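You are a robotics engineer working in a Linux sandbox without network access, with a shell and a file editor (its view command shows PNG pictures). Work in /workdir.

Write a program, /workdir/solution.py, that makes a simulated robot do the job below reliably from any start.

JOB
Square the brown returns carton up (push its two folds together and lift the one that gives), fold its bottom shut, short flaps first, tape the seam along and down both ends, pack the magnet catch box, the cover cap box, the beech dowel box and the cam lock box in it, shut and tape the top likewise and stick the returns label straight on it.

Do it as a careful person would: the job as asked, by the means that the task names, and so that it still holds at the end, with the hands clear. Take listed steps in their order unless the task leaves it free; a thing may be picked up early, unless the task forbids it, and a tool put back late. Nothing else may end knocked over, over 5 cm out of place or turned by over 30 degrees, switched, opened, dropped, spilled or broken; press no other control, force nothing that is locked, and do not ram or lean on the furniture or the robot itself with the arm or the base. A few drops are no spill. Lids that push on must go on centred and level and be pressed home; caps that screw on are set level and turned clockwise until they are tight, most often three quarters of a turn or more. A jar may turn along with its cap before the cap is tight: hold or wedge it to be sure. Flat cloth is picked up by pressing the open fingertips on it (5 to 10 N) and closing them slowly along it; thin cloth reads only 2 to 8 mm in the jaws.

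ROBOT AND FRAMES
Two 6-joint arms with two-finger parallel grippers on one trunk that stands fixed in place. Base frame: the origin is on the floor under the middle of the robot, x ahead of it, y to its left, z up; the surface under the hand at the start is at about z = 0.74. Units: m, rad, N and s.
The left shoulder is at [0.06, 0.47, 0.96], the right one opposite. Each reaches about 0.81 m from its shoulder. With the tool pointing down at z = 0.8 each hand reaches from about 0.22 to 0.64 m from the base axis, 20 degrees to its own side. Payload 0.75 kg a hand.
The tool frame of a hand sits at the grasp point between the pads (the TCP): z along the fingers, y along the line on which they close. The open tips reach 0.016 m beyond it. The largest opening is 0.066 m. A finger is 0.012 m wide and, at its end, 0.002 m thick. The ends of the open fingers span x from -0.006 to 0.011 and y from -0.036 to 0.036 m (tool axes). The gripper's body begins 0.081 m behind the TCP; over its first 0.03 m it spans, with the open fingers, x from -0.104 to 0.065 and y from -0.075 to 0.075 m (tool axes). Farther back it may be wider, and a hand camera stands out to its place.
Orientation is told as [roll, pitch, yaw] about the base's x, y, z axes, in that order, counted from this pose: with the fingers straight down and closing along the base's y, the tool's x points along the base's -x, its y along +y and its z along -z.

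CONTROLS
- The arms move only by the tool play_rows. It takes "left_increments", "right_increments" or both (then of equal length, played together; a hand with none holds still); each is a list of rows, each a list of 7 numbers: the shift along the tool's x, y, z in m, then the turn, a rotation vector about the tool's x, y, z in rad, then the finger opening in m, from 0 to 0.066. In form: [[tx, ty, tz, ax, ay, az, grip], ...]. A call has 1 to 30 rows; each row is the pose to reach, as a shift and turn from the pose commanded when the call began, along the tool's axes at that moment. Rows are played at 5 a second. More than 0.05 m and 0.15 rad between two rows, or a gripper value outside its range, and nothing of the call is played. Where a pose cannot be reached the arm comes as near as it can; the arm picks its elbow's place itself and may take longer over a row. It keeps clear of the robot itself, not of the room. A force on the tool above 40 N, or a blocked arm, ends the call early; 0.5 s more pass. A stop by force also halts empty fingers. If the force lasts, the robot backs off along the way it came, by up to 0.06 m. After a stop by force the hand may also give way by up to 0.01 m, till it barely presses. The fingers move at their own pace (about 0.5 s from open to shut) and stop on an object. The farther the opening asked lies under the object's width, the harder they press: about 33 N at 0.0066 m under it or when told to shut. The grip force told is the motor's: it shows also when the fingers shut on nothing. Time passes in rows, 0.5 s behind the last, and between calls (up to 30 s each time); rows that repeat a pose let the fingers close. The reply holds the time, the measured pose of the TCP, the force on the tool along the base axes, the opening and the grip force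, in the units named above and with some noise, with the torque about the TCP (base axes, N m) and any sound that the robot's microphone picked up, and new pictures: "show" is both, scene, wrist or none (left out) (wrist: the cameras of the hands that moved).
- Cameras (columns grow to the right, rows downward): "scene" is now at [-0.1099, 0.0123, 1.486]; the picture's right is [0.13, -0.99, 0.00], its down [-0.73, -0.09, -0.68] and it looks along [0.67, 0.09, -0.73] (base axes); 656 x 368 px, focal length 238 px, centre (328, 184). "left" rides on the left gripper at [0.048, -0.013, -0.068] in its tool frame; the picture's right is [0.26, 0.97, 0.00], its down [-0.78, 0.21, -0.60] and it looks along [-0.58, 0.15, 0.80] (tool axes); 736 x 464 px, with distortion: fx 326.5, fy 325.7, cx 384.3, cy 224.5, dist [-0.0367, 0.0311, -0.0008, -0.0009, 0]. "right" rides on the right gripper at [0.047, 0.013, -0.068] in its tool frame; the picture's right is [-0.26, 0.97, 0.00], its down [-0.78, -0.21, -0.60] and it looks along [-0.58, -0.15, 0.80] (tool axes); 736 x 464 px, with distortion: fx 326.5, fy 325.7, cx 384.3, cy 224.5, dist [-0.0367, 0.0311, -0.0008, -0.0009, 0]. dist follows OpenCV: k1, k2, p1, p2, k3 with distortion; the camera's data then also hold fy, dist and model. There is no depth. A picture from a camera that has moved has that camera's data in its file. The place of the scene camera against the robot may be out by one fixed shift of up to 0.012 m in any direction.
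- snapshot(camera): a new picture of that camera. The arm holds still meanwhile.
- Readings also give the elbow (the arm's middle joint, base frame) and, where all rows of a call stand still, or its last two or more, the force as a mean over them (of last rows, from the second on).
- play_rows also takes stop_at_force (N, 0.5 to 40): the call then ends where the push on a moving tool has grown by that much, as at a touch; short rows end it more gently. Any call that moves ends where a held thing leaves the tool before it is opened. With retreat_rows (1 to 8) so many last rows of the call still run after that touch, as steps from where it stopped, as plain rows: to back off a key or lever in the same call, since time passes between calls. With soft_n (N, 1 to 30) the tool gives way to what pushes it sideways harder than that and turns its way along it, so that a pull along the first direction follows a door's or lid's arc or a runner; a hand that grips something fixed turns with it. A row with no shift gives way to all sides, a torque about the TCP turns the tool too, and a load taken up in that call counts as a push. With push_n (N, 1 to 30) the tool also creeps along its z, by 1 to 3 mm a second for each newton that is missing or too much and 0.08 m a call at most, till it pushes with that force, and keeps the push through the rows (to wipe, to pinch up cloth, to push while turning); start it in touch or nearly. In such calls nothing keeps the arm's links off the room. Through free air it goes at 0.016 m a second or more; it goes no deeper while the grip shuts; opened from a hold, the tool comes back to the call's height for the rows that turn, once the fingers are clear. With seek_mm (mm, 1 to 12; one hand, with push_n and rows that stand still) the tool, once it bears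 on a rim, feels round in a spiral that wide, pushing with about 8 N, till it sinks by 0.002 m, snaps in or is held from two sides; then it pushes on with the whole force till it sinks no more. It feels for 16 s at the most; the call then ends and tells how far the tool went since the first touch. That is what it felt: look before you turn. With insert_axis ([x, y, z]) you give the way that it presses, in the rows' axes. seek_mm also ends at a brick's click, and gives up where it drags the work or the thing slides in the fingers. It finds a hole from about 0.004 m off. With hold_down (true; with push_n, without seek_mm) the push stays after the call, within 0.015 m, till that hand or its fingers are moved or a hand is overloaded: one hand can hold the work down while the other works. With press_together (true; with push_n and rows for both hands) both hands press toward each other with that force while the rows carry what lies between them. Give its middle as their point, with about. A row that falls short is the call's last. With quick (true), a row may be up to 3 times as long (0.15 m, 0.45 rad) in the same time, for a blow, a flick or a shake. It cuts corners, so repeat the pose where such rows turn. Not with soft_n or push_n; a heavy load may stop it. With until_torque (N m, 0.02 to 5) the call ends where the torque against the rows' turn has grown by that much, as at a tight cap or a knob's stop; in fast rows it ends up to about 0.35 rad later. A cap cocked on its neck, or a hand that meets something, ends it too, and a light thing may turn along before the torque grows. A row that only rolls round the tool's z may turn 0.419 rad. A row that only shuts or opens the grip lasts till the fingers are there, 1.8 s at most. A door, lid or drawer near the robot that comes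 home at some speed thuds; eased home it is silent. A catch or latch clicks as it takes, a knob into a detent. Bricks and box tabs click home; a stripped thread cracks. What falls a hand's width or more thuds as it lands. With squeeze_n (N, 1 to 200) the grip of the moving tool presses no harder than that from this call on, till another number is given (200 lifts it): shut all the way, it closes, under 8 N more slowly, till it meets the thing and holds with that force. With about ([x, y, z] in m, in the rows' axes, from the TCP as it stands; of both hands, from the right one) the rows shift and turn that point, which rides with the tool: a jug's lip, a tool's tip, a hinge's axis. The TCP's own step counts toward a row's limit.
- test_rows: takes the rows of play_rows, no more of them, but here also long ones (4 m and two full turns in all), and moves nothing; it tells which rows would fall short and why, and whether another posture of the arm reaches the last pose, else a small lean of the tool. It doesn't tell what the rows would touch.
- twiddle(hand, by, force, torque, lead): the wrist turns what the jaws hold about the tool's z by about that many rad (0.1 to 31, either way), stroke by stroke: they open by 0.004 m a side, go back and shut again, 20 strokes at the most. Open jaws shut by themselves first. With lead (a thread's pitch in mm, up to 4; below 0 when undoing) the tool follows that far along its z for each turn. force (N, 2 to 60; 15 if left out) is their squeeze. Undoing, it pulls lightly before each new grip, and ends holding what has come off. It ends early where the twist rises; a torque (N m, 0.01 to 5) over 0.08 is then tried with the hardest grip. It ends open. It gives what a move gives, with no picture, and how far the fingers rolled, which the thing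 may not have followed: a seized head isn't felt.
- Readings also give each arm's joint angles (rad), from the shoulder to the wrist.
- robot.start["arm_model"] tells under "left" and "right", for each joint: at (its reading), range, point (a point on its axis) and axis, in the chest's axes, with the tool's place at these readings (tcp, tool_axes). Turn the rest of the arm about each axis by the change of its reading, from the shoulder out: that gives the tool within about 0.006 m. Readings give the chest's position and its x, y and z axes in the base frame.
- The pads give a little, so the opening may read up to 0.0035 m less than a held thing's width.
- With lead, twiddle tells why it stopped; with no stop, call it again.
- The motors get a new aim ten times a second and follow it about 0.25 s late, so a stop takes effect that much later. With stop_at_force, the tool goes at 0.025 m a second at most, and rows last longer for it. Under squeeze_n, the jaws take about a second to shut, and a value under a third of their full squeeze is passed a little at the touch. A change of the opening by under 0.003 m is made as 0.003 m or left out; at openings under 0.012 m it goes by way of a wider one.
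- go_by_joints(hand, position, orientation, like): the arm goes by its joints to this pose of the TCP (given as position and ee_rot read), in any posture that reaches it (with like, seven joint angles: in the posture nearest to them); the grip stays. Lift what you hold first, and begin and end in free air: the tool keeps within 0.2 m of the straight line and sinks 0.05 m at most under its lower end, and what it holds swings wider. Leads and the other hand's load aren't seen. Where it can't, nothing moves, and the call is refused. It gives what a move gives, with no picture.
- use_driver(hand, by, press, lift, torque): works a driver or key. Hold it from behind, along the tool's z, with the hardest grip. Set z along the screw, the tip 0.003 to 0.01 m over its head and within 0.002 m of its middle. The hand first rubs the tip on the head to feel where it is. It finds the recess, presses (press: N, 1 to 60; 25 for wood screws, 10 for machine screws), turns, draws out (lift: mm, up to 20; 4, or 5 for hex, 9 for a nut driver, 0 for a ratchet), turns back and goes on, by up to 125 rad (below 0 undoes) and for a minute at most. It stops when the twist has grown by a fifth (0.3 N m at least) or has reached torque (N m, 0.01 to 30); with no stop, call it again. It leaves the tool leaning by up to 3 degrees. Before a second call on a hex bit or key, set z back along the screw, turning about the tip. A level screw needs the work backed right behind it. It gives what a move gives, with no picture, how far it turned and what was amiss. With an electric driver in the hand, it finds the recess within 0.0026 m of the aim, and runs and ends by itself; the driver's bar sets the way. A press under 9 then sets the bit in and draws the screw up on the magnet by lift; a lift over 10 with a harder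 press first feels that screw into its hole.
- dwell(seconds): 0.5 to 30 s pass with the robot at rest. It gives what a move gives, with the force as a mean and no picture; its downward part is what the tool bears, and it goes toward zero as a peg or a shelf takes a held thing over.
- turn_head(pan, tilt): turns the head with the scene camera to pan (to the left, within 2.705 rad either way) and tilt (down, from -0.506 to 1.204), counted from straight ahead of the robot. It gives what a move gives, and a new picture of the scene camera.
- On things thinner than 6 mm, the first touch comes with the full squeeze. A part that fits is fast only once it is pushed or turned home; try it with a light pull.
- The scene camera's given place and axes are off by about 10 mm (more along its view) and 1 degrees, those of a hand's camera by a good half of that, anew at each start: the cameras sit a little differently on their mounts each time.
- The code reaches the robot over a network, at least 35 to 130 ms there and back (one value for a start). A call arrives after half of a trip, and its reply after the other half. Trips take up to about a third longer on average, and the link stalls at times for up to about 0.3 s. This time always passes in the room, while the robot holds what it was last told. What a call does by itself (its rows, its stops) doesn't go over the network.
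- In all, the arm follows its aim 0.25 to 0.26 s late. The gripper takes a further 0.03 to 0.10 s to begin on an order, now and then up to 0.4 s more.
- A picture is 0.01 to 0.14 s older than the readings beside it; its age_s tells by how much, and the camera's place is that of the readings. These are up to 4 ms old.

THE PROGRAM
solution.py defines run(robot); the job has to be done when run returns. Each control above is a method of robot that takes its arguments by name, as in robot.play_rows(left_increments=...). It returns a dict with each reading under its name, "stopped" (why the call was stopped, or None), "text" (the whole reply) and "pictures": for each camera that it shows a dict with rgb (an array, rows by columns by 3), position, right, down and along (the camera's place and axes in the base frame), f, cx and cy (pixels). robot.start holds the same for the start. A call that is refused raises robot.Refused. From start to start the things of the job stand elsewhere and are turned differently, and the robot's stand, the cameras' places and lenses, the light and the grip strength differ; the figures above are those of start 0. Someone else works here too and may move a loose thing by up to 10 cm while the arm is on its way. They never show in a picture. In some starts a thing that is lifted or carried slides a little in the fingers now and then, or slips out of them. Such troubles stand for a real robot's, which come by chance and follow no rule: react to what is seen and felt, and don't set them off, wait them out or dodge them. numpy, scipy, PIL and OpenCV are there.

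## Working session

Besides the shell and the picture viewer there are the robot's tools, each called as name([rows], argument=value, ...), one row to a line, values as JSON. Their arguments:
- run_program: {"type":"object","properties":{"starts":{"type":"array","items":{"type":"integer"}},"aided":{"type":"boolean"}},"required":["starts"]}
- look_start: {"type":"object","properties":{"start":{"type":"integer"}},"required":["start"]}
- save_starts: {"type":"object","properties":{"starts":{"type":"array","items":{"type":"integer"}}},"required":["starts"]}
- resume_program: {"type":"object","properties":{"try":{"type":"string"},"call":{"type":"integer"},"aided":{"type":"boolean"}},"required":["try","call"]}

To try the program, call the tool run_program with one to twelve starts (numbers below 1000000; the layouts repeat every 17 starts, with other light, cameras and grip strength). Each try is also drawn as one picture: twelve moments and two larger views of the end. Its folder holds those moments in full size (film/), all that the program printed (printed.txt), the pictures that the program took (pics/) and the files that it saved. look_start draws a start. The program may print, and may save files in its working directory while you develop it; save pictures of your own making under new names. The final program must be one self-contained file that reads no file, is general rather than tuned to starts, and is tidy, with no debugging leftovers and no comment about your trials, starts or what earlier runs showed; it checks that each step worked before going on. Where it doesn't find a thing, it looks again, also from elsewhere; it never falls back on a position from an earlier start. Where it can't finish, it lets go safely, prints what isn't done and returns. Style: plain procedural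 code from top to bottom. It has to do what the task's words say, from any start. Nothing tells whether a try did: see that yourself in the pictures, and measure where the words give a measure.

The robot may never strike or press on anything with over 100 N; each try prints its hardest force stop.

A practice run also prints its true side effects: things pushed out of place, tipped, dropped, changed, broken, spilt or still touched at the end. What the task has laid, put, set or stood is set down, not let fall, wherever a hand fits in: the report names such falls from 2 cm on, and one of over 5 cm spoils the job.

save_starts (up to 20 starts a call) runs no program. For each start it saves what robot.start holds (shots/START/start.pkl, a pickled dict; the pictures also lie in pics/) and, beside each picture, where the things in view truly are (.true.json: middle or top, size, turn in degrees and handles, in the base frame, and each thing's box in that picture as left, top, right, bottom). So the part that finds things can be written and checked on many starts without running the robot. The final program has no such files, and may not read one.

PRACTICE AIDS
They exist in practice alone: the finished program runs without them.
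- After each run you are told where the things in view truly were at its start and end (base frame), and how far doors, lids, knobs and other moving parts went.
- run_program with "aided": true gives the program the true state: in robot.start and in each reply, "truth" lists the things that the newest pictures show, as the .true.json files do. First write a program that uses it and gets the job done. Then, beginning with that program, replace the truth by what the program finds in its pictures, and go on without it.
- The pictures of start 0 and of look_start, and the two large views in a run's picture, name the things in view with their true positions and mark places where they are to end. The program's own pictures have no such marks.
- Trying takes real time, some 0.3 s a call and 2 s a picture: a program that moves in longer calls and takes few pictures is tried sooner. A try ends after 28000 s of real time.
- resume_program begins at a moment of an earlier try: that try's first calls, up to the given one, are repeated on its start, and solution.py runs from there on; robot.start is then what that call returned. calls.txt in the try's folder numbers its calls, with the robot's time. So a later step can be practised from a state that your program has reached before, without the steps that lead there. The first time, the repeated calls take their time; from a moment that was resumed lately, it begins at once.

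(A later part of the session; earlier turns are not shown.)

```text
truly, parts that move: brown returns carton back bottom flap turns from 90 (shut) to 0 (open) degrees: 0 at the start, -2.3 to 90.5 on the way, 90 at the end; brown returns carton front bottom flap turns from 90 (shut) to 0 (open) degrees: 0 at the start, -2.9 to 90.4 on the way, 90.1 at the end; brown returns carton left bottom flap turns from 90 (shut) to 0 (open) degrees: 0 at the start, 0 to 154.5 on the way, 89.7 at the end; brown returns carton back wall turns from 90 (shut) to 0 (open) degrees: 178 at the start, 45 to 178 on the way, 92.1 at the end; brown returns carton left wall turns from 90 (shut) to 0 (open) degrees: 2 at the start, 2 to 135 on the way, 87.9 at the end; brown returns carton back top flap turns from 90 (shut) to 0 (open) degrees: 0 at the start, -71.3 to 90.4 on the way, 90.4 at the end; brown returns carton left top flap turns from 90 (shut) to 0 (open) degrees: 0 at the start, 0 to 154.4 on the way, 92.1 at the end; brown returns carton front top flap turns from 90 (shut) to 0 (open) degrees: 0 at the start, -66 to 90.4 on the way, 90.3 at the end

start 179: the program ran to its end; ended at 1553 s after 923 calls; force stops 0; side effects: returns board was pushed out of place; picture: runs/092_start179/film.png
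truly, at the start (base frame, m): brown returns carton middle [0.469, -0.05, 0.742], turned -105.0 degrees; magnet catch box middle [0.472, 0.162, 0.767], turned 90.0 degrees; brown returns carton inside top [0.426, -0.038, 0.818], turned -105.0 degrees; cover cap box middle [0.473, 0.266, 0.767], turned 90.0 degrees; beech dowel box middle [0.376, 0.163, 0.767], turned 90.0 degrees; cam lock box middle [0.377, 0.267, 0.767], turned 90.0 degrees; returns label middle [0.606, -0.375, 0.815], turned -96.0 degrees; returns board middle [0.424, 0.214, 0.744], turned 90.0 degrees; brown returns carton back bottom flap middle [0.344, -0.171, 0.751], turned to 0.0 degrees (shut 90.0, open 0.0); brown returns carton front bottom flap middle [0.384, -0.026, 0.742], turned to 0.0 degrees (shut 90.0, open 0.0); brown returns carton left bottom flap middle [0.395, 0.002, 0.748], turned to 0.0 degrees (shut 90.0, open 0.0); brown returns carton back wall middle [0.429, -0.194, 0.751], turned to 178.0 degrees (shut 90.0, open 0.0); brown returns carton left wall middle [0.477, -0.021, 0.748], turned to 2.0 degrees (shut 90.0, open 0.0); brown returns carton back top flap middle [0.515, -0.218, 0.751], turned to 0.0 degrees (shut 90.0, open 0.0); brown returns carton front top flap middle [0.555, -0.073, 0.742], turned to 0.0 degrees (shut 90.0, open 0.0); brown returns carton left top flap middle [0.559, -0.043, 0.748], turned to 0.0 degrees (shut 90.0, open 0.0)
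truly, at the end (base frame, m): brown returns carton middle [0.429, 0.007, 0.792], turned -43.0 degrees; returns label middle [0.343, -0.055, 0.845], turned 47.0 degrees; returns board middle [0.425, 0.279, 0.744], turned 89.0 degrees; red tape gun middle [0.5, -0.534, 0.769], turned 6.0 degrees; brown returns carton back top flap middle [0.351, -0.078, 0.843], turned to 90.5 degrees (shut 90.0, open 0.0); brown returns carton back wall middle [0.325, -0.105, 0.792], turned to 90.6 degrees (shut 90.0, open 0.0); brown returns carton right top flap middle [0.427, -0.096, 0.837], turned to 93.1 degrees (shut 90.0, open 0.0)
truly, parts that move: brown returns carton back bottom flap turns from 90 (shut) to 0 (open) degrees: 0 at the start, -2.1 to 90.5 on the way, 90 at the end; brown returns carton front bottom flap turns from 90 (shut) to 0 (open) degrees: 0 at the start, -2.1 to 90.5 on the way, 90.3 at the end; brown returns carton left bottom flap turns from 90 (shut) to 0 (open) degrees: 0 at the start, 0 to 155.4 on the way, 89.7 at the end; brown returns carton back wall turns from 90 (shut) to 0 (open) degrees: 178 at the start, 45 to 178 on the way, 90.6 at the end; brown returns carton left wall turns from 90 (shut) to 0 (open) degrees: 2 at the start, 2 to 135 on the way, 89.4 at the end; brown returns carton back top flap turns from 90 (shut) to 0 (open) degrees: 0 at the start, -70.2 to 90.8 on the way, 90.5 at the end; brown returns carton front top flap turns from 90 (shut) to 0 (open) degrees: 0 at the start, -68.1 to 90.8 on the way, 90.4 at the end; brown returns carton left top flap turns from 90 (shut) to 0 (open) degrees: 0 at the start, 0 to 155.3 on the way, 92.5 at the end
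FAILED <run_path>.Trouble: the label is not seen to sit straight on the carton

start 180: the program ran to its end; ended at 1561 s after 842 calls; force stops 0; side effects: none; picture: runs/092_start180/film.png
truly, at the start (base frame, m): brown returns carton middle [0.464, 0.054, 0.742], turned -77.0 degrees; magnet catch box middle [0.338, 0.294, 0.767], turned -13.0 degrees; brown returns carton inside top [0.42, 0.045, 0.818], turned -77.0 degrees; cover cap box middle [0.44, 0.27, 0.767], turned -13.0 degrees; beech dowel box middle [0.36, 0.388, 0.767], turned -13.0 degrees; cam lock box middle [0.462, 0.364, 0.767], turned -13.0 degrees; returns label middle [0.476, -0.316, 0.815], turned -104.0 degrees; returns board middle [0.4, 0.329, 0.744], turned -13.0 degrees; brown returns carton front bottom flap middle [0.377, 0.035, 0.742], turned to 0.0 degrees (shut 90.0, open 0.0); brown returns carton back bottom flap middle [0.41, -0.111, 0.751], turned to 0.0 degrees (shut 90.0, open 0.0); brown returns carton left bottom flap middle [0.374, 0.065, 0.748], turned to 0.0 degrees (shut 90.0, open 0.0); brown returns carton back wall middle [0.497, -0.092, 0.751], turned to 178.0 degrees (shut 90.0, open 0.0); brown returns carton left wall middle [0.457, 0.084, 0.748], turned to 2.0 degrees (shut 90.0, open 0.0); brown returns carton left top flap middle [0.54, 0.102, 0.748], turned to 0.0 degrees (shut 90.0, open 0.0); brown returns carton front top flap middle [0.551, 0.074, 0.742], turned to 0.0 degrees (shut 90.0, open 0.0); brown returns carton back top flap middle [0.583, -0.073, 0.751], turned to 0.0 degrees (shut 90.0, open 0.0)
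truly, at the end (base frame, m): brown returns carton middle [0.436, 0.027, 0.792], turned -45.0 degrees; returns label middle [0.359, -0.044, 0.845], turned 44.0 degrees; returns board middle [0.403, 0.339, 0.744], turned -14.0 degrees; red tape gun middle [0.451, -0.498, 0.769], turned 13.0 degrees; label feeder middle [0.501, -0.322, 0.777], turned -104.0 degrees; brown returns carton back top flap middle [0.356, -0.056, 0.843], turned to 90.3 degrees (shut 90.0, open 0.0); brown returns carton back wall middle [0.329, -0.083, 0.792], turned to 91.6 degrees (shut 90.0, open 0.0)
truly, parts that move: brown returns carton front bottom flap turns from 90 (shut) to 0 (open) degrees: 0 at the start, -4.4 to 90.4 on the way, 90.1 at the end; brown returns carton back bottom flap turns from 90 (shut) to 0 (open) degrees: 0 at the start, -4.3 to 90.5 on the way, 90 at the end; brown returns carton left bottom flap turns from 90 (shut) to 0 (open) degrees: 0 at the start, 0 to 154.6 on the way, 89.7 at the end; brown returns carton back wall turns from 90 (shut) to 0 (open) degrees: 178 at the start, 45 to 178 on the way, 91.6 at the end; brown returns carton left wall turns from 90 (shut) to 0 (open) degrees: 2 at the start, 2 to 135 on the way, 88.5 at the end; brown returns carton left top flap turns from 90 (shut) to 0 (open) degrees: 0 at the start, -1.5 to 155.1 on the way, 93.1 at the end; brown returns carton front top flap turns from 90 (shut) to 0 (open) degrees: 0 at the start, -71.9 to 90.6 on the way, 90.4 at the end; brown returns carton back top flap turns from 90 (shut) to 0 (open) degrees: 0 at the start, -75.9 to 90.5 on the way, 90.3 at the end

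start 181: the program ran to its end; ended at 1465 s after 783 calls; force stops 0; side effects: none; picture: runs/092_start181/film.png
truly, at the start (base frame, m): brown returns carton middle [0.397, -0.028, 0.742], turned -92.0 degrees; magnet catch box middle [0.382, 0.161, 0.767], turned 71.0 degrees; brown returns carton inside top [0.352, -0.026, 0.818], turned -92.0 degrees; cover cap box middle [0.417, 0.259, 0.767], turned 71.0 degrees; beech dowel box middle [0.292, 0.193, 0.767], turned 71.0 degrees; cam lock box middle [0.326, 0.291, 0.767], turned 71.0 degrees; returns label middle [0.497, -0.375, 0.815], turned -77.0 degrees; returns board middle [0.354, 0.226, 0.744], turned 71.0 degrees; brown returns carton back bottom flap middle [0.301, -0.174, 0.751], turned to 0.0 degrees (shut 90.0, open 0.0); brown returns carton back wall middle [0.39, -0.178, 0.751], turned to 178.0 degrees (shut 90.0, open 0.0); brown returns carton front bottom flap middle [0.308, -0.024, 0.742], turned to 0.0 degrees (shut 90.0, open 0.0); brown returns carton left bottom flap middle [0.313, 0.006, 0.748], turned to 0.0 degrees (shut 90.0, open 0.0); brown returns carton left wall middle [0.398, 0.002, 0.748], turned to 2.0 degrees (shut 90.0, open 0.0); brown returns carton back top flap middle [0.479, -0.181, 0.751], turned to 0.0 degrees (shut 90.0, open 0.0); brown returns carton front top flap middle [0.485, -0.031, 0.742], turned to 0.0 degrees (shut 90.0, open 0.0); brown returns carton left top flap middle [0.483, -0.001, 0.748], turned to 0.0 degrees (shut 90.0, open 0.0)
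truly, at the end (base frame, m): brown returns carton middle [0.437, 0.005, 0.792], turned -44.0 degrees; returns label middle [0.365, -0.072, 0.845], turned 46.0 degrees; red tape gun middle [0.422, -0.547, 0.769], turned 2.0 degrees; returns board middle [0.361, 0.246, 0.744], turned 70.0 degrees; label feeder middle [0.523, -0.369, 0.777], turned -77.0 degrees; brown returns carton back top flap middle [0.361, -0.082, 0.843], turned to 90.4 degrees (shut 90.0, open 0.0); brown returns carton back wall middle [0.335, -0.11, 0.792], turned to 92.2 degrees (shut 90.0, open 0.0); brown returns carton right top flap middle [0.434, -0.101, 0.837], turned to 92.9 degrees (shut 90.0, open 0.0)
truly, parts that move: brown returns carton back bottom flap turns from 90 (shut) to 0 (open) degrees: 0 at the start, -2.1 to 90.4 on the way, 90 at the end; brown returns carton back wall turns from 90 (shut) to 0 (open) degrees: 178 at the start, 45 to 178 on the way, 92.2 at the end; brown returns carton front bottom flap turns from 90 (shut) to 0 (open) degrees: 0 at the start, -2.2 to 90.4 on the way, 90.2 at the end; brown returns carton left bottom flap turns from 90 (shut) to 0 (open) degrees: 0 at the start, 0 to 155 on the way, 89.7 at the end; brown returns carton left wall turns from 90 (shut) to 0 (open) degrees: 2 at the start, 2 to 135 on the way, 87.8 at the end; brown returns carton back top flap turns from 90 (shut) to 0 (open) degrees: 0 at the start, -69 to 90.4 on the way, 90.4 at the end; brown returns carton front top flap turns from 90 (shut) to 0 (open) degrees: 0 at the start, -68.4 to 90.4 on the way, 90.3 at the end; brown returns carton left top flap turns from 90 (shut) to 0 (open) degrees: 0 at the start, 0 to 154.4 on the way, 91.9 at the end

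start 183: the program ran to its end; ended at 1461 s after 822 calls; force stops 0; side effects: none; picture: runs/092_start183/film.png
truly, at the start (base frame, m): brown returns carton middle [0.429, -0.068, 0.742], turned -83.0 degrees; magnet catch box middle [0.475, 0.247, 0.767], turned -180.0 degrees; brown returns carton inside top [0.385, -0.073, 0.818], turned -83.0 degrees; cover cap box middle [0.371, 0.246, 0.767], turned -180.0 degrees; beech dowel box middle [0.475, 0.151, 0.767], turned -180.0 degrees; cam lock box middle [0.371, 0.15, 0.767], turned -180.0 degrees; returns label middle [0.573, -0.428, 0.815], turned -80.0 degrees; returns board middle [0.423, 0.198, 0.744], turned -180.0 degrees; brown returns carton left bottom flap middle [0.341, -0.047, 0.748], turned to 0.0 degrees (shut 90.0, open 0.0); brown returns carton front bottom flap middle [0.341, -0.078, 0.742], turned to 0.0 degrees (shut 90.0, open 0.0); brown returns carton left wall middle [0.426, -0.038, 0.748], turned to 2.0 degrees (shut 90.0, open 0.0); brown returns carton back bottom flap middle [0.358, -0.227, 0.751], turned to 0.0 degrees (shut 90.0, open 0.0); brown returns carton left top flap middle [0.51, -0.028, 0.748], turned to 0.0 degrees (shut 90.0, open 0.0); brown returns carton back wall middle [0.447, -0.217, 0.751], turned to 178.0 degrees (shut 90.0, open 0.0); brown returns carton front top flap middle [0.518, -0.057, 0.742], turned to 0.0 degrees (shut 90.0, open 0.0); brown returns carton back top flap middle [0.535, -0.206, 0.751], turned to 0.0 degrees (shut 90.0, open 0.0)
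truly, at the end (base frame, m): returns label middle [0.359, -0.067, 0.845], turned 45.0 degrees; red tape gun middle [0.421, -0.582, 0.769], turned 5.0 degrees; brown returns carton back top flap middle [0.35, -0.076, 0.843], turned to 90.4 degrees (shut 90.0, open 0.0); returns board middle [0.424, 0.209, 0.744], turned -180.0 degrees; brown returns carton back wall middle [0.324, -0.104, 0.792], turned to 91.5 degrees (shut 90.0, open 0.0); brown returns carton right top flap middle [0.425, -0.096, 0.837], turned to 93.1 degrees (shut 90.0, open 0.0); label feeder middle [0.598, -0.423, 0.777], turned -80.0 degrees
truly, parts that move: brown returns carton left bottom flap turns from 90 (shut) to 0 (open) degrees: 0 at the start, 0 to 154.5 on the way, 89.7 at the end; brown returns carton front bottom flap turns from 90 (shut) to 0 (open) degrees: 0 at the start, -2.7 to 90.4 on the way, 90.2 at the end; brown returns carton left wall turns from 90 (shut) to 0 (open) degrees: 2 at the start, 2 to 135 on the way, 88.5 at the end; brown returns carton back bottom flap turns from 90 (shut) to 0 (open) degrees: 0 at the start, -2.9 to 90.5 on the way, 90 at the end; brown returns carton left top flap turns from 90 (shut) to 0 (open) degrees: 0 at the start, -0.6 to 155.4 on the way, 93.6 at the end; brown returns carton back wall turns from 90 (shut) to 0 (open) degrees: 178 at the start, 45 to 178 on the way, 91.5 at the end; brown returns carton front top flap turns from 90 (shut) to 0 (open) degrees: 0 at the start, -67 to 90.6 on the way, 90.5 at the end; brown returns carton back top flap turns from 90 (shut) to 0 (open) degrees: 0 at the start, -72 to 90.5 on the way, 90.4 at the end

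start 186: the program ran to its end; ended at 1461 s after 765 calls; force stops 0; side effects: none; picture: runs/092_start186/film.png
truly, at the start (base frame, m): brown returns carton middle [0.422, -0.034, 0.742], turned -89.0 degrees; magnet catch box middle [0.469, 0.326, 0.767], turned -174.0 degrees; brown returns carton inside top [0.377, -0.035, 0.818], turned -89.0 degrees; cover cap box middle [0.365, 0.315, 0.767], turned -174.0 degrees; beech dowel box middle [0.479, 0.23, 0.767], turned -174.0 degrees; cam lock box middle [0.375, 0.219, 0.767], turned -174.0 degrees; returns label middle [0.56, -0.361, 0.815], turned -80.0 degrees; returns board middle [0.422, 0.272, 0.744], turned -174.0 degrees; brown returns carton back bottom flap middle [0.336, -0.186, 0.751], turned to 0.0 degrees (shut 90.0, open 0.0); brown returns carton front bottom flap middle [0.333, -0.036, 0.742], turned to 0.0 degrees (shut 90.0, open 0.0); brown returns carton left bottom flap middle [0.336, -0.006, 0.748], turned to 0.0 degrees (shut 90.0, open 0.0); brown returns carton back wall middle [0.424, -0.184, 0.751], turned to 178.0 degrees (shut 90.0, open 0.0); brown returns carton left wall middle [0.421, -0.004, 0.748], turned to 2.0 degrees (shut 90.0, open 0.0); brown returns carton back top flap middle [0.513, -0.182, 0.751], turned to 0.0 degrees (shut 90.0, open 0.0); brown returns carton front top flap middle [0.51, -0.033, 0.742], turned to 0.0 degrees (shut 90.0, open 0.0); brown returns carton left top flap middle [0.506, -0.002, 0.748], turned to 0.0 degrees (shut 90.0, open 0.0)
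truly, at the end (base frame, m): brown returns carton middle [0.431, 0.008, 0.792], turned -44.0 degrees; returns label middle [0.357, -0.067, 0.845], turned 45.0 degrees; red tape gun middle [0.448, -0.545, 0.769], turned -11.0 degrees; returns board middle [0.422, 0.272, 0.744], turned -174.0 degrees; brown returns carton back top flap middle [0.355, -0.079, 0.843], turned to 90.3 degrees (shut 90.0, open 0.0); brown returns carton back wall middle [0.328, -0.106, 0.792], turned to 91.8 degrees (shut 90.0, open 0.0); brown returns carton right top flap middle [0.429, -0.097, 0.837], turned to 93.0 degrees (shut 90.0, open 0.0); label feeder middle [0.585, -0.357, 0.777], turned -80.0 degrees
truly, parts that move: brown returns carton back bottom flap turns from 90 (shut) to 0 (open) degrees: 0 at the start, -2.3 to 90.5 on the way, 90 at the end; brown returns carton front bottom flap turns from 90 (shut) to 0 (open) degrees: 0 at the start, -2.3 to 90.4 on the way, 90.2 at the end; brown returns carton left bottom flap turns from 90 (shut) to 0 (open) degrees: 0 at the start, 0 to 154.6 on the way, 89.7 at the end; brown returns carton back wall turns from 90 (shut) to 0 (open) degrees: 178 at the start, 45 to 178 on the way, 91.8 at the end; brown returns carton left wall turns from 90 (shut) to 0 (open) degrees: 2 at the start, 2 to 135 on the way, 88.2 at the end; brown returns carton back top flap turns from 90 (shut) to 0 (open) degrees: 0 at the start, -75.3 to 90.5 on the way, 90.3 at the end; brown returns carton front top flap turns from 90 (shut) to 0 (open) degrees: 0 at the start, -71.3 to 90.5 on the way, 90.4 at the end; brown returns carton left top flap turns from 90 (shut) to 0 (open) degrees: 0 at the start, -0.9 to 153.5 on the way, 91.5 at the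 end
```

```bash
cd /workdir; grep -c ok dev/o1.txt; grep -v " ok " dev/o1.txt | cut -c1-170; echo "#### 155"; grep -E "^==|PLACE|ready|TROUBLE|shove|places|   carton r|LOST" runs/092_start155/log.txt | sed -n '/turn_upside/,$p' | cut -c1-118 | uniq | head -40; for s in 141 161 168 170 173 177 179 180 181 183 186; do echo "$s: $(grep -E "TROUBLE|LOST" runs/092_start$s/log.txt | cut -c4-75 | tr '\n' ';')"; done
```

```text
70
63 L12 FAIL turning it on its side: Trouble('not turned') troubles 4 t=579 cpu 138
#### 155
== turn_upside_down call 166 t=265 real 384
   ready turn the carton 0.77
   PLACE turn the carton 0.48 (0.385 -0.060 100)
   places turn the carton 0.48
    carton r90 (0.396 -0.126 97.7) skew -1.5 flaps [0 -2 0 -0] share 0.73 ERR [7.6 -2.1] 0.4 skew -0.3
    carton r180 (0.395 -0.055 100.6) skew 0.6 flaps [-0 1 -0 0] share 0.49 ERR [-42.2 -6.8] 1.2 skew -1.2
    carton r90 (0.445 -0.048 99.8) skew -2.2 flaps [0 -3 0 -0] share 0.80 ERR [7.7 -0.0] 0.4 skew -1.2
   TROUBLE the carton has not turned over
    carton r90 (0.445 -0.048 99.8) skew -2.2 flaps [0 -3 0 0] share 0.81 ERR [7.6 0.1] 0.4 skew -1.2
   ready turn the carton -0.11
   PLACE turn the carton 0.48 (0.385 -0.060 100)
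   places slide the carton 0.03
    carton r90 (0.445 -0.048 99.8) skew -2.2 flaps [0 -3 0 0] share 0.81 ERR [7.5 -0.1] 0.4 skew -1.2
    carton r90 (0.386 -0.061 100.0) skew -0.9 flaps [0 -4 0 0] share 0.70 ERR [6.5 -0.7] 0.2 skew 0.0
   ready turn the carton 0.44
   PLACE turn the carton 0.48 (0.385 -0.060 100)
   places turn the carton 0.48
    carton r90 (0.386 -0.061 100.0) skew -1.0 flaps [0 -4 0 -0] share 0.70 ERR [6.2 -0.9] 0.1 skew 0.0
    carton r180 (0.497 -0.040 102.8) skew -0.9 flaps [-0 -1 -2 0] share 0.74 ERR [10.6 0.4] 0.2 skew -1.9
    carton r90 (0.543 -0.030 100.5) skew -0.3 flaps [0 -4 0 1] share 0.47 ERR [56.5 10.4] -2.1 skew -1.9
== fold_shut call 222 t=428 real 640
   ready shut the carton -inf
   PLACE shut the carton 0.50 (0.380 -0.050 135)
   shove right carton 0.86
    carton r180 (0.496 -0.040 102.5) skew -0.9 flaps [-0 -1 -2 -0] share 0.72 ERR [10.5 0.6] -0.2 skew -1.9
    carton r180 (0.486 0.009 103.4) skew -2.3 flaps [-0 -1 -2 -1] share 0.63 ERR [10.2 -0.5] -0.7 skew -1.9
   ready shut the carton -inf
   PLACE shut the carton 0.50 (0.380 -0.050 135)
   places slide the carton 0.5
    carton r180 (0.486 0.012 104.3) skew -1.0 flaps [-0 -2 -2 -0] share 0.63 ERR [9.7 2.0] 0.2 skew -1.9
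    carton r180 (0.390 -0.043 142.8) skew -6.5 flaps [-0 -2 -2 -0] share 0.66 ERR [8.7 -1.0] 0.2 skew -7.2
   ready shut the carton -inf
   PLACE shut the carton 0.50 (0.380 -0.050 135)
   places slide the carton 1.0
    carton r180 (0.390 -0.043 142.8) skew -7.0 flaps [-0 -2 -2 0] share 0.63 ERR [8.3 -0.9] 0.2 skew -7.2
    carton r180 (0.390 -0.042 143.5) skew -7.7 flaps [-0 -1 -2 0] share 0.68 ERR [8.7 -0.8] 0.0 skew -8.0
   ready shut the carton -inf
   PLACE shut the carton 0.50 (0.380 -0.050 135)
   places slide the carton 1.0
    carton r180 (0.390 -0.042 143.7) skew -7.7 flaps [-0 -1 -2 1] share 0.64 ERR [8.8 -1.1] 0.3 skew -8.0
141: LOST stopped in row 3 (left hand): the held thing left the tool; the com;
161: LOST stopped in row 7 (right hand): the held thing left the tool; the co;TROUBLE something holds the left arm back;LOST stopped in row 6 (right hand): the held thing left the tool; the co;TROUBLE something holds the left arm back;
168: LOST stopped in row 6 (right hand): the held thing left the tool; the co;TROUBLE the tape is cut too early;
170: 
173: 
177: 
179: TROUBLE the label is not seen to sit straight on the carton;TROUBLE the label is not seen to sit straight on the carton;TROUBLE the label is not seen to sit straight on the carton;TROUBLE the label is not seen to sit straight on the carton;
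180: 
181: 
183: 
186: TROUBLE a pose is out of reach;
```

```bash
cd /workdir; sed -n '41,$p' src/i_label.py
```

```text
def label_place(stand=None):
    """The label's place, lengthwise on the near long flap."""
    return rim(stand, UPRIGHT) @ shift(0.005, 0.03, TOP + 0.001)


def plan_laying(roll, stand=None):
    label = label_place(stand)
    away = [pose(up * Z - back * label[:3, 0]) @ pinch(label, roll, 0.008) for back, up in ((0.03, 0.0), (0.05, 0.05))]
    return merit(RIGHT, [raised(pinch(label, roll, 0.065), 0.03), pinch(label, roll), *away], obstacles("carton"))


def way_to_label(roll):
    hold = pinch(JOB.label, roll)
    return [JOB.label @ shift(-0.04, 0, 0.012) @ inverse(JOB.label) @ hold, hold, pinch(JOB.label, roll, 0.075)]


def labelling_merit(roll, stand):
    """How well the right hand, rolled one way or the other, can take the label and lay it on the shut carton."""
    carton = block(stand, (-END, -WIDTH / 2 - CARD, 0), (END, WIDTH / 2 + CARD, LONG_WALL + 2 * CARD))
    return min(plan_laying(roll, stand)[0], merit(RIGHT, way_to_label(roll), obstacles("feeder", "carton") + [carton])[0])


def take_label():
    """Pinches the end that hangs over the feeder's edge, and peels the label off."""
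    roll = max((90, -90), key=lambda roll: labelling_merit(roll, JOB.stand))
    plan, posture = choose(RIGHT, [way_to_label(roll)], obstacles("feeder"), "the label")
    JOB.label_roll, RIGHT.grip = roll, 0.024
    swing(RIGHT, plan[0], posture)
    JOB.label = close_in(RIGHT, JOB.label, inverse(JOB.label) @ plan[1],
                         lambda view, label: sight_label(view, label, (0.004, 0.004, 0.002, 0.003, 0.003, 0.03), 0.55),
                         [inverse(JOB.label) @ plan[0]])
    set_grip(RIGHT, 0.0)
    RIGHT.holds = "label"
    move(RIGHT, *(pinch(JOB.label, roll, height) for height in (0.02, 0.05, 0.075)), speed=0.03)
    move(RIGHT, raised(RIGHT.goal, 0.06), speed=0.06)
    RIGHT.held = put(hanging_label(), corners((*-LABEL, -0.005), (*LABEL, 0.005)))


def put_label_back():
    """Lays the held label back on the feeder."""
    way = [pinch(JOB.label, JOB.label_roll, height) for height in (0.065, 0.04, 0.02, 0.0)]
    swing(RIGHT, raised(way[0], 0.03), best_posture(RIGHT, way)[1])
    move(RIGHT, *way, speed=0.03)
    set_grip(RIGHT, 0.012)
    empty_hand(RIGHT)
    move(RIGHT, pose(-0.04 * JOB.label[:3, 0]) @ RIGHT.goal, speed=0.03)


def hanging_label():
    """The pose of the held label in the right hand's frame."""
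    return inverse(pinch(np.eye(4), JOB.label_roll, 0.065)) @ pose(PINCH + (0.024, 0, 0.065)) @ spin(Y, DROOP) @ pose(-PINCH)


def label_slip(view):
    """How the held label has slid and turned between the fingers, as a pose in its own frame."""
    tips = RIGHT.pose @ hanging_label() @ pose(PINCH)
    fits = [fit_rigid(view, whiteness(view), tips @ spin(Z, turn), rectangle(-LABEL - PINCH[:2], LABEL - PINCH[:2]),
                      (0.005, 0.005, 0.003, 0.03, 0.15, 0.1), 0.012, 20) for turn in (0, 10, -10, 20, -20)]
    seen, share = max(fits, key=lambda each: each[1] + 0.05 * (each is fits[0]))
    log("    hanging", fmt(twist_of(inverse(tips) @ seen), 1000), "%.2f" % share)  #D
    if share < 0.35 and spot_label(look(), JOB.label[:2, 3], 0.12):
        empty_hand(RIGHT)
        raise Lost("the label has stayed on the feeder")
    x, y, *_, turn = twist_of(inverse(tips) @ seen) * (share > 0.35)
    return pose(PINCH) @ nudge((x, y, 0, 0, 0, turn)) @ pose(-PINCH)


def dab(arm, place, force):
    move(arm, raised(place, 0.006), speed=0.06)
    move(arm, *[place] * 3, push=-force * Z)
    move(arm, raised(place, 0.008), push=0 * Z)


def plan_dabs(arm, label, places):
    """The fingertips side by side over the first of some places along the label, and then on each of them."""
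    stops = [(places[0], 0, 0.09)] + [(x, 0, 0) for x in places]
    return choose(arm, [[label @ fingers(stop, 90 + 90 * arm.side, lean, roll) @ shift(-0.006 * math.cos(math.radians(roll)))
                         for stop in stops] for lean in (12, 20, 30) for roll in (180, 0, 168, 192)],
                  obstacles("carton"), "the label")


def lay_label():
    """Sets the label's far edge down and lowers the rest. The left hand holds it while the right one lets go."""
    see_carton()
    label, roll = label_place(), JOB.label_roll
    score, posture = plan_laying(roll)
    log("   laying", round(score, 2))  #D
    if score <= 0:
        raise Trouble("the right arm finds no way to lay the label")
    swing(RIGHT, raised(pinch(label, roll, 0.065), 0.03), posture)
    plan, posture = plan_dabs(LEFT, label, (0.045, 0.03, 0.015))
    LEFT.grip = 0.04
    swing(LEFT, plan[0], posture)
    check_carton_stayed()
    move(RIGHT, raised(pinch(label, roll, 0.065), 0.012), speed=0.04)
    settle(RIGHT)
    aim = label @ inverse(label_slip(look(LEFT)))
    move(RIGHT, raised(pinch(aim, roll, 0.065), 0.012), speed=0.04)
    settle(RIGHT)
    move(RIGHT, *(pinch(aim, roll, height) for height in (0.065, 0.055, 0.045, 0.035, 0.025, 0.015, 0.008)), speed=0.03)
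    peek("laid", LEFT); log(true("returns label"))  #D
    empty_hand(RIGHT)
    JOB.label_laid = True
    for place in plan[1:]:
        dab(LEFT, place, 5)
    move(LEFT, *[plan[-1]] * 4, push=-8 * Z)
    set_grip(RIGHT, 0.008)
    move(RIGHT, pose(-0.03 * label[:3, 0]) @ RIGHT.goal, speed=0.02)
    peek("left", LEFT); log(true("returns label"))  #D
    move(RIGHT, pose(0.05 * Z - 0.02 * label[:3, 0]) @ RIGHT.goal)
    let_up()
    park(LEFT)


def see_label_on_carton():
    """The label's pose, seen from the hand over it."""
    view = look(RIGHT)
    for label in [label_place()] + [label_place() @ shift(x, y) for x in (-0.01, 0.01) for y in (-0.01, 0.01)]:
        found = sight_label(view, label, least=0.5)
        if found is not None:
            return found
    return None


def press_label():
    """Presses the label down all along, from where it sticks to its loose end."""
    places = np.linspace(0.052, -0.052, 11)
    plan, posture = plan_dabs(RIGHT, label_place(), places)
    RIGHT.grip = 0.04
    swing(RIGHT, plan[0], posture)
    check_carton_stayed()
    label = either(see_label_on_carton(), label_place())
    off = shift(*(label - label_place())[:2, 3])
    for place in plan[1:]:
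        dab(RIGHT, off @ place, 5)
    move(RIGHT, raised(RIGHT.goal, 0.06), plan[0])
    label = see_label_on_carton()
    log("   LABEL", None if label is None else fmt(twist_of(inverse(label_place()) @ label), 1000), true("returns label"))  #D
    park(RIGHT)
    if label is None or abs(wrap(yaw_of(label) - yaw_of(JOB.stand))) > 6:
        raise Trouble("the label is not seen to sit straight on the carton")
```

```bash
cd /workdir; wc -l src/*.py; cat src/i_label.py
```

```text
   421 src/a_core.py
   267 src/b_see.py
   216 src/c_room.py
   178 src/d_find.py
   124 src/dev_tools.py
   444 src/e_fold.py
   114 src/f_flaps.py
   381 src/g_tape.py
   322 src/h_pack.py
   183 src/i_label.py
   329 src/j_job.py
  2979 total


# ---------------------------------------------------------------- the label

# The label's frame lies at its middle, with x from the end that hangs over the feeder's edge to the other end.
LABEL, LABEL_HEIGHT = vec(0.057, 0.038), 0.075
FEEDER_LOW, FEEDER_HIGH = vec(-0.034, -0.06, -0.15), vec(0.086, 0.06, 0)


def spot_label(view, centre, half):
    """Likely poses of the label, to a centimetre, by its white paper on the dark feeder."""
    light, bright, found = whiteness(view), cv2.GaussianBlur(view.rgb, (0, 0), 0.7).max(axis=-1), []
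    for level in np.percentile(light, 99) * vec(0.4, 0.55, 0.7):
        parts = [((light > level) & (light > 0.72 * bright), within(LABEL - 0.003)), (light < level, within(LABEL + 0.002, 0.012)),
                 (bright < level, lambda u, v: within(LABEL + 0.002, 0.016)(u, v) & (u > -0.02))]
        found = max(found, spot(view, parts, centre, half, TABLE + LABEL_HEIGHT, 0.003, range(-75, 76, 3), 3),
                    key=lambda each: each[0][0] if each else 0)
    log("    label spot", [round(float(f[0]), 2) for f in found])  #D
    return [label for score, label in found if score > 0.75]


def sight_label(view, label, sizes=(0.01, 0.01, 0.002, 0.003, 0.003, 0.1), least=0.6):
    found, share = fit_rigid(view, whiteness(view), label, rectangle(-LABEL, LABEL), sizes, 0.006, 20)
    log("    label", fmt(twist_of(inverse(label) @ found), 1000), "%.2f" % share)  #D
    return found if share > least else None


def find_label():
    JOB.label = find(RIGHT, "label", spot_label, sight_label, 0 * X, JOB.label)
    JOB.blocks["feeder"] = [block(JOB.label, FEEDER_LOW, FEEDER_HIGH), block(JOB.label, (*-LABEL, -0.01), (*LABEL, 0))]


# The fingertips pinch the label this far from its middle. Held so, it hangs down from them at about this angle.
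PINCH, DROOP = vec(0.013 - LABEL[0], 0, 0), 41


def pinch(label, roll, height=0.0):
    """The hand at the end of a label that lies with its far edge where it belongs, the end lifted by a height."""
    span = LABEL[0] - PINCH[0]
    return label @ fingers(PINCH + (span - math.sqrt(span ** 2 - height ** 2), 0, height), 0, 62, roll)


def label_place(stand=None):
    """The label's place, lengthwise on the near long flap."""
    return rim(stand, UPRIGHT) @ shift(0.005, 0.03, TOP + 0.001)


def plan_laying(roll, stand=None):
    label = label_place(stand)
    away = [pose(up * Z - back * label[:3, 0]) @ pinch(label, roll, 0.008) for back, up in ((0.03, 0.0), (0.05, 0.05))]
    return merit(RIGHT, [raised(pinch(label, roll, 0.065), 0.03), pinch(label, roll), *away], obstacles("carton"))


def way_to_label(roll):
    hold = pinch(JOB.label, roll)
    return [JOB.label @ shift(-0.04, 0, 0.012) @ inverse(JOB.label) @ hold, hold, pinch(JOB.label, roll, 0.075)]


def labelling_merit(roll, stand):
    """How well the right hand, rolled one way or the other, can take the label and lay it on the shut carton."""
    carton = block(stand, (-END, -WIDTH / 2 - CARD, 0), (END, WIDTH / 2 + CARD, LONG_WALL + 2 * CARD))
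    return min(plan_laying(roll, stand)[0], merit(RIGHT, way_to_label(roll), obstacles("feeder", "carton") + [carton])[0])


def take_label():
    """Pinches the end that hangs over the feeder's edge, and peels the label off."""
    roll = max((90, -90), key=lambda roll: labelling_merit(roll, JOB.stand))
    plan, posture = choose(RIGHT, [way_to_label(roll)], obstacles("feeder"), "the label")
    JOB.label_roll, RIGHT.grip = roll, 0.024
    swing(RIGHT, plan[0], posture)
    JOB.label = close_in(RIGHT, JOB.label, inverse(JOB.label) @ plan[1],
                         lambda view, label: sight_label(view, label, (0.004, 0.004, 0.002, 0.003, 0.003, 0.03), 0.55),
                         [inverse(JOB.label) @ plan[0]])
    set_grip(RIGHT, 0.0)
    RIGHT.holds = "label"
    move(RIGHT, *(pinch(JOB.label, roll, height) for height in (0.02, 0.05, 0.075)), speed=0.03)
    move(RIGHT, raised(RIGHT.goal, 0.06), speed=0.06)
    RIGHT.held = put(hanging_label(), corners((*-LABEL, -0.005), (*LABEL, 0.005)))


def put_label_back():
    """Lays the held label back on the feeder."""
    way = [pinch(JOB.label, JOB.label_roll, height) for height in (0.065, 0.04, 0.02, 0.0)]
    swing(RIGHT, raised(way[0], 0.03), best_posture(RIGHT, way)[1])
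    move(RIGHT, *way, speed=0.03)
    set_grip(RIGHT, 0.012)
    empty_hand(RIGHT)
    move(RIGHT, pose(-0.04 * JOB.label[:3, 0]) @ RIGHT.goal, speed=0.03)


def hanging_label():
    """The pose of the held label in the right hand's frame."""
    return inverse(pinch(np.eye(4), JOB.label_roll, 0.065)) @ pose(PINCH + (0.024, 0, 0.065)) @ spin(Y, DROOP) @ pose(-PINCH)


def label_slip(view):
    """How the held label has slid and turned between the fingers, as a pose in its own frame."""
    tips = RIGHT.pose @ hanging_label() @ pose(PINCH)
    fits = [fit_rigid(view, whiteness(view), tips @ spin(Z, turn), rectangle(-LABEL - PINCH[:2], LABEL - PINCH[:2]),
                      (0.005, 0.005, 0.003, 0.03, 0.15, 0.1), 0.012, 20) for turn in (0, 10, -10, 20, -20)]
    seen, share = max(fits, key=lambda each: each[1] + 0.05 * (each is fits[0]))
    log("    hanging", fmt(twist_of(inverse(tips) @ seen), 1000), "%.2f" % share)  #D
    if share < 0.35 and spot_label(look(), JOB.label[:2, 3], 0.12):
        empty_hand(RIGHT)
        raise Lost("the label has stayed on the feeder")
    x, y, *_, turn = twist_of(inverse(tips) @ seen) * (share > 0.35)
    return pose(PINCH) @ nudge((x, y, 0, 0, 0, turn)) @ pose(-PINCH)


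def dab(arm, place, force):
    move(arm, raised(place, 0.006), speed=0.06)
    move(arm, *[place] * 3, push=-force * Z)
    move(arm, raised(place, 0.008), push=0 * Z)


def plan_dabs(arm, label, places):
    """The fingertips side by side over the first of some places along the label, and then on each of them."""
    stops = [(places[0], 0, 0.09)] + [(x, 0, 0) for x in places]
    return choose(arm, [[label @ fingers(stop, 90 + 90 * arm.side, lean, roll) @ shift(-0.006 * math.cos(math.radians(roll)))
                         for stop in stops] for lean in (12, 20, 30) for roll in (180, 0, 168, 192)],
                  obstacles("carton"), "the label")


def lay_label():
    """Sets the label's far edge down and lowers the rest. The left hand holds it while the right one lets go."""
    see_carton()
    label, roll = label_place(), JOB.label_roll
    score, posture = plan_laying(roll)
    log("   laying", round(score, 2))  #D
    if score <= 0:
        raise Trouble("the right arm finds no way to lay the label")
    swing(RIGHT, raised(pinch(label, roll, 0.065), 0.03), posture)
    plan, posture = plan_dabs(LEFT, label, (0.045, 0.03, 0.015))
    LEFT.grip = 0.04
    swing(LEFT, plan[0], posture)
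    check_carton_stayed()
    move(RIGHT, raised(pinch(label, roll, 0.065), 0.012), speed=0.04)
    settle(RIGHT)
    aim = label @ inverse(label_slip(look(LEFT)))
    move(RIGHT, raised(pinch(aim, roll, 0.065), 0.012), speed=0.04)
    settle(RIGHT)
    move(RIGHT, *(pinch(aim, roll, height) for height in (0.065, 0.055, 0.045, 0.035, 0.025, 0.015, 0.008)), speed=0.03)
    peek("laid", LEFT); log(true("returns label"))  #D
    empty_hand(RIGHT)
    JOB.label_laid = True
    for place in plan[1:]:
        dab(LEFT, place, 5)
    move(LEFT, *[plan[-1]] * 4, push=-8 * Z)
    set_grip(RIGHT, 0.008)
    move(RIGHT, pose(-0.03 * label[:3, 0]) @ RIGHT.goal, speed=0.02)
    peek("left", LEFT); log(true("returns label"))  #D
    move(RIGHT, pose(0.05 * Z - 0.02 * label[:3, 0]) @ RIGHT.goal)
    let_up()
    park(LEFT)


def see_label_on_carton():
    """The label's pose, seen from the hand over it."""
    view = look(RIGHT)
    for label in [label_place()] + [label_place() @ shift(x, y) for x in (-0.01, 0.01) for y in (-0.01, 0.01)]:
        found = sight_label(view, label, least=0.5)
        if found is not None:
            return found
    return None


def press_label():
    """Presses the label down all along, from where it sticks to its loose end."""
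    places = np.linspace(0.052, -0.052, 11)
    plan, posture = plan_dabs(RIGHT, label_place(), places)
    RIGHT.grip = 0.04
    swing(RIGHT, plan[0], posture)
    check_carton_stayed()
    label = either(see_label_on_carton(), label_place())
    off = shift(*(label - label_place())[:2, 3])
    for place in plan[1:]:
        dab(RIGHT, off @ place, 5)
    move(RIGHT, raised(RIGHT.goal, 0.06), plan[0])
    label = see_label_on_carton()
    log("   LABEL", None if label is None else fmt(twist_of(inverse(label_place()) @ label), 1000), true("returns label"))  #D
    park(RIGHT)
    if label is None or abs(wrap(yaw_of(label) - yaw_of(JOB.stand))) > 6:
        raise Trouble("the label is not seen to sit straight on the carton")
```

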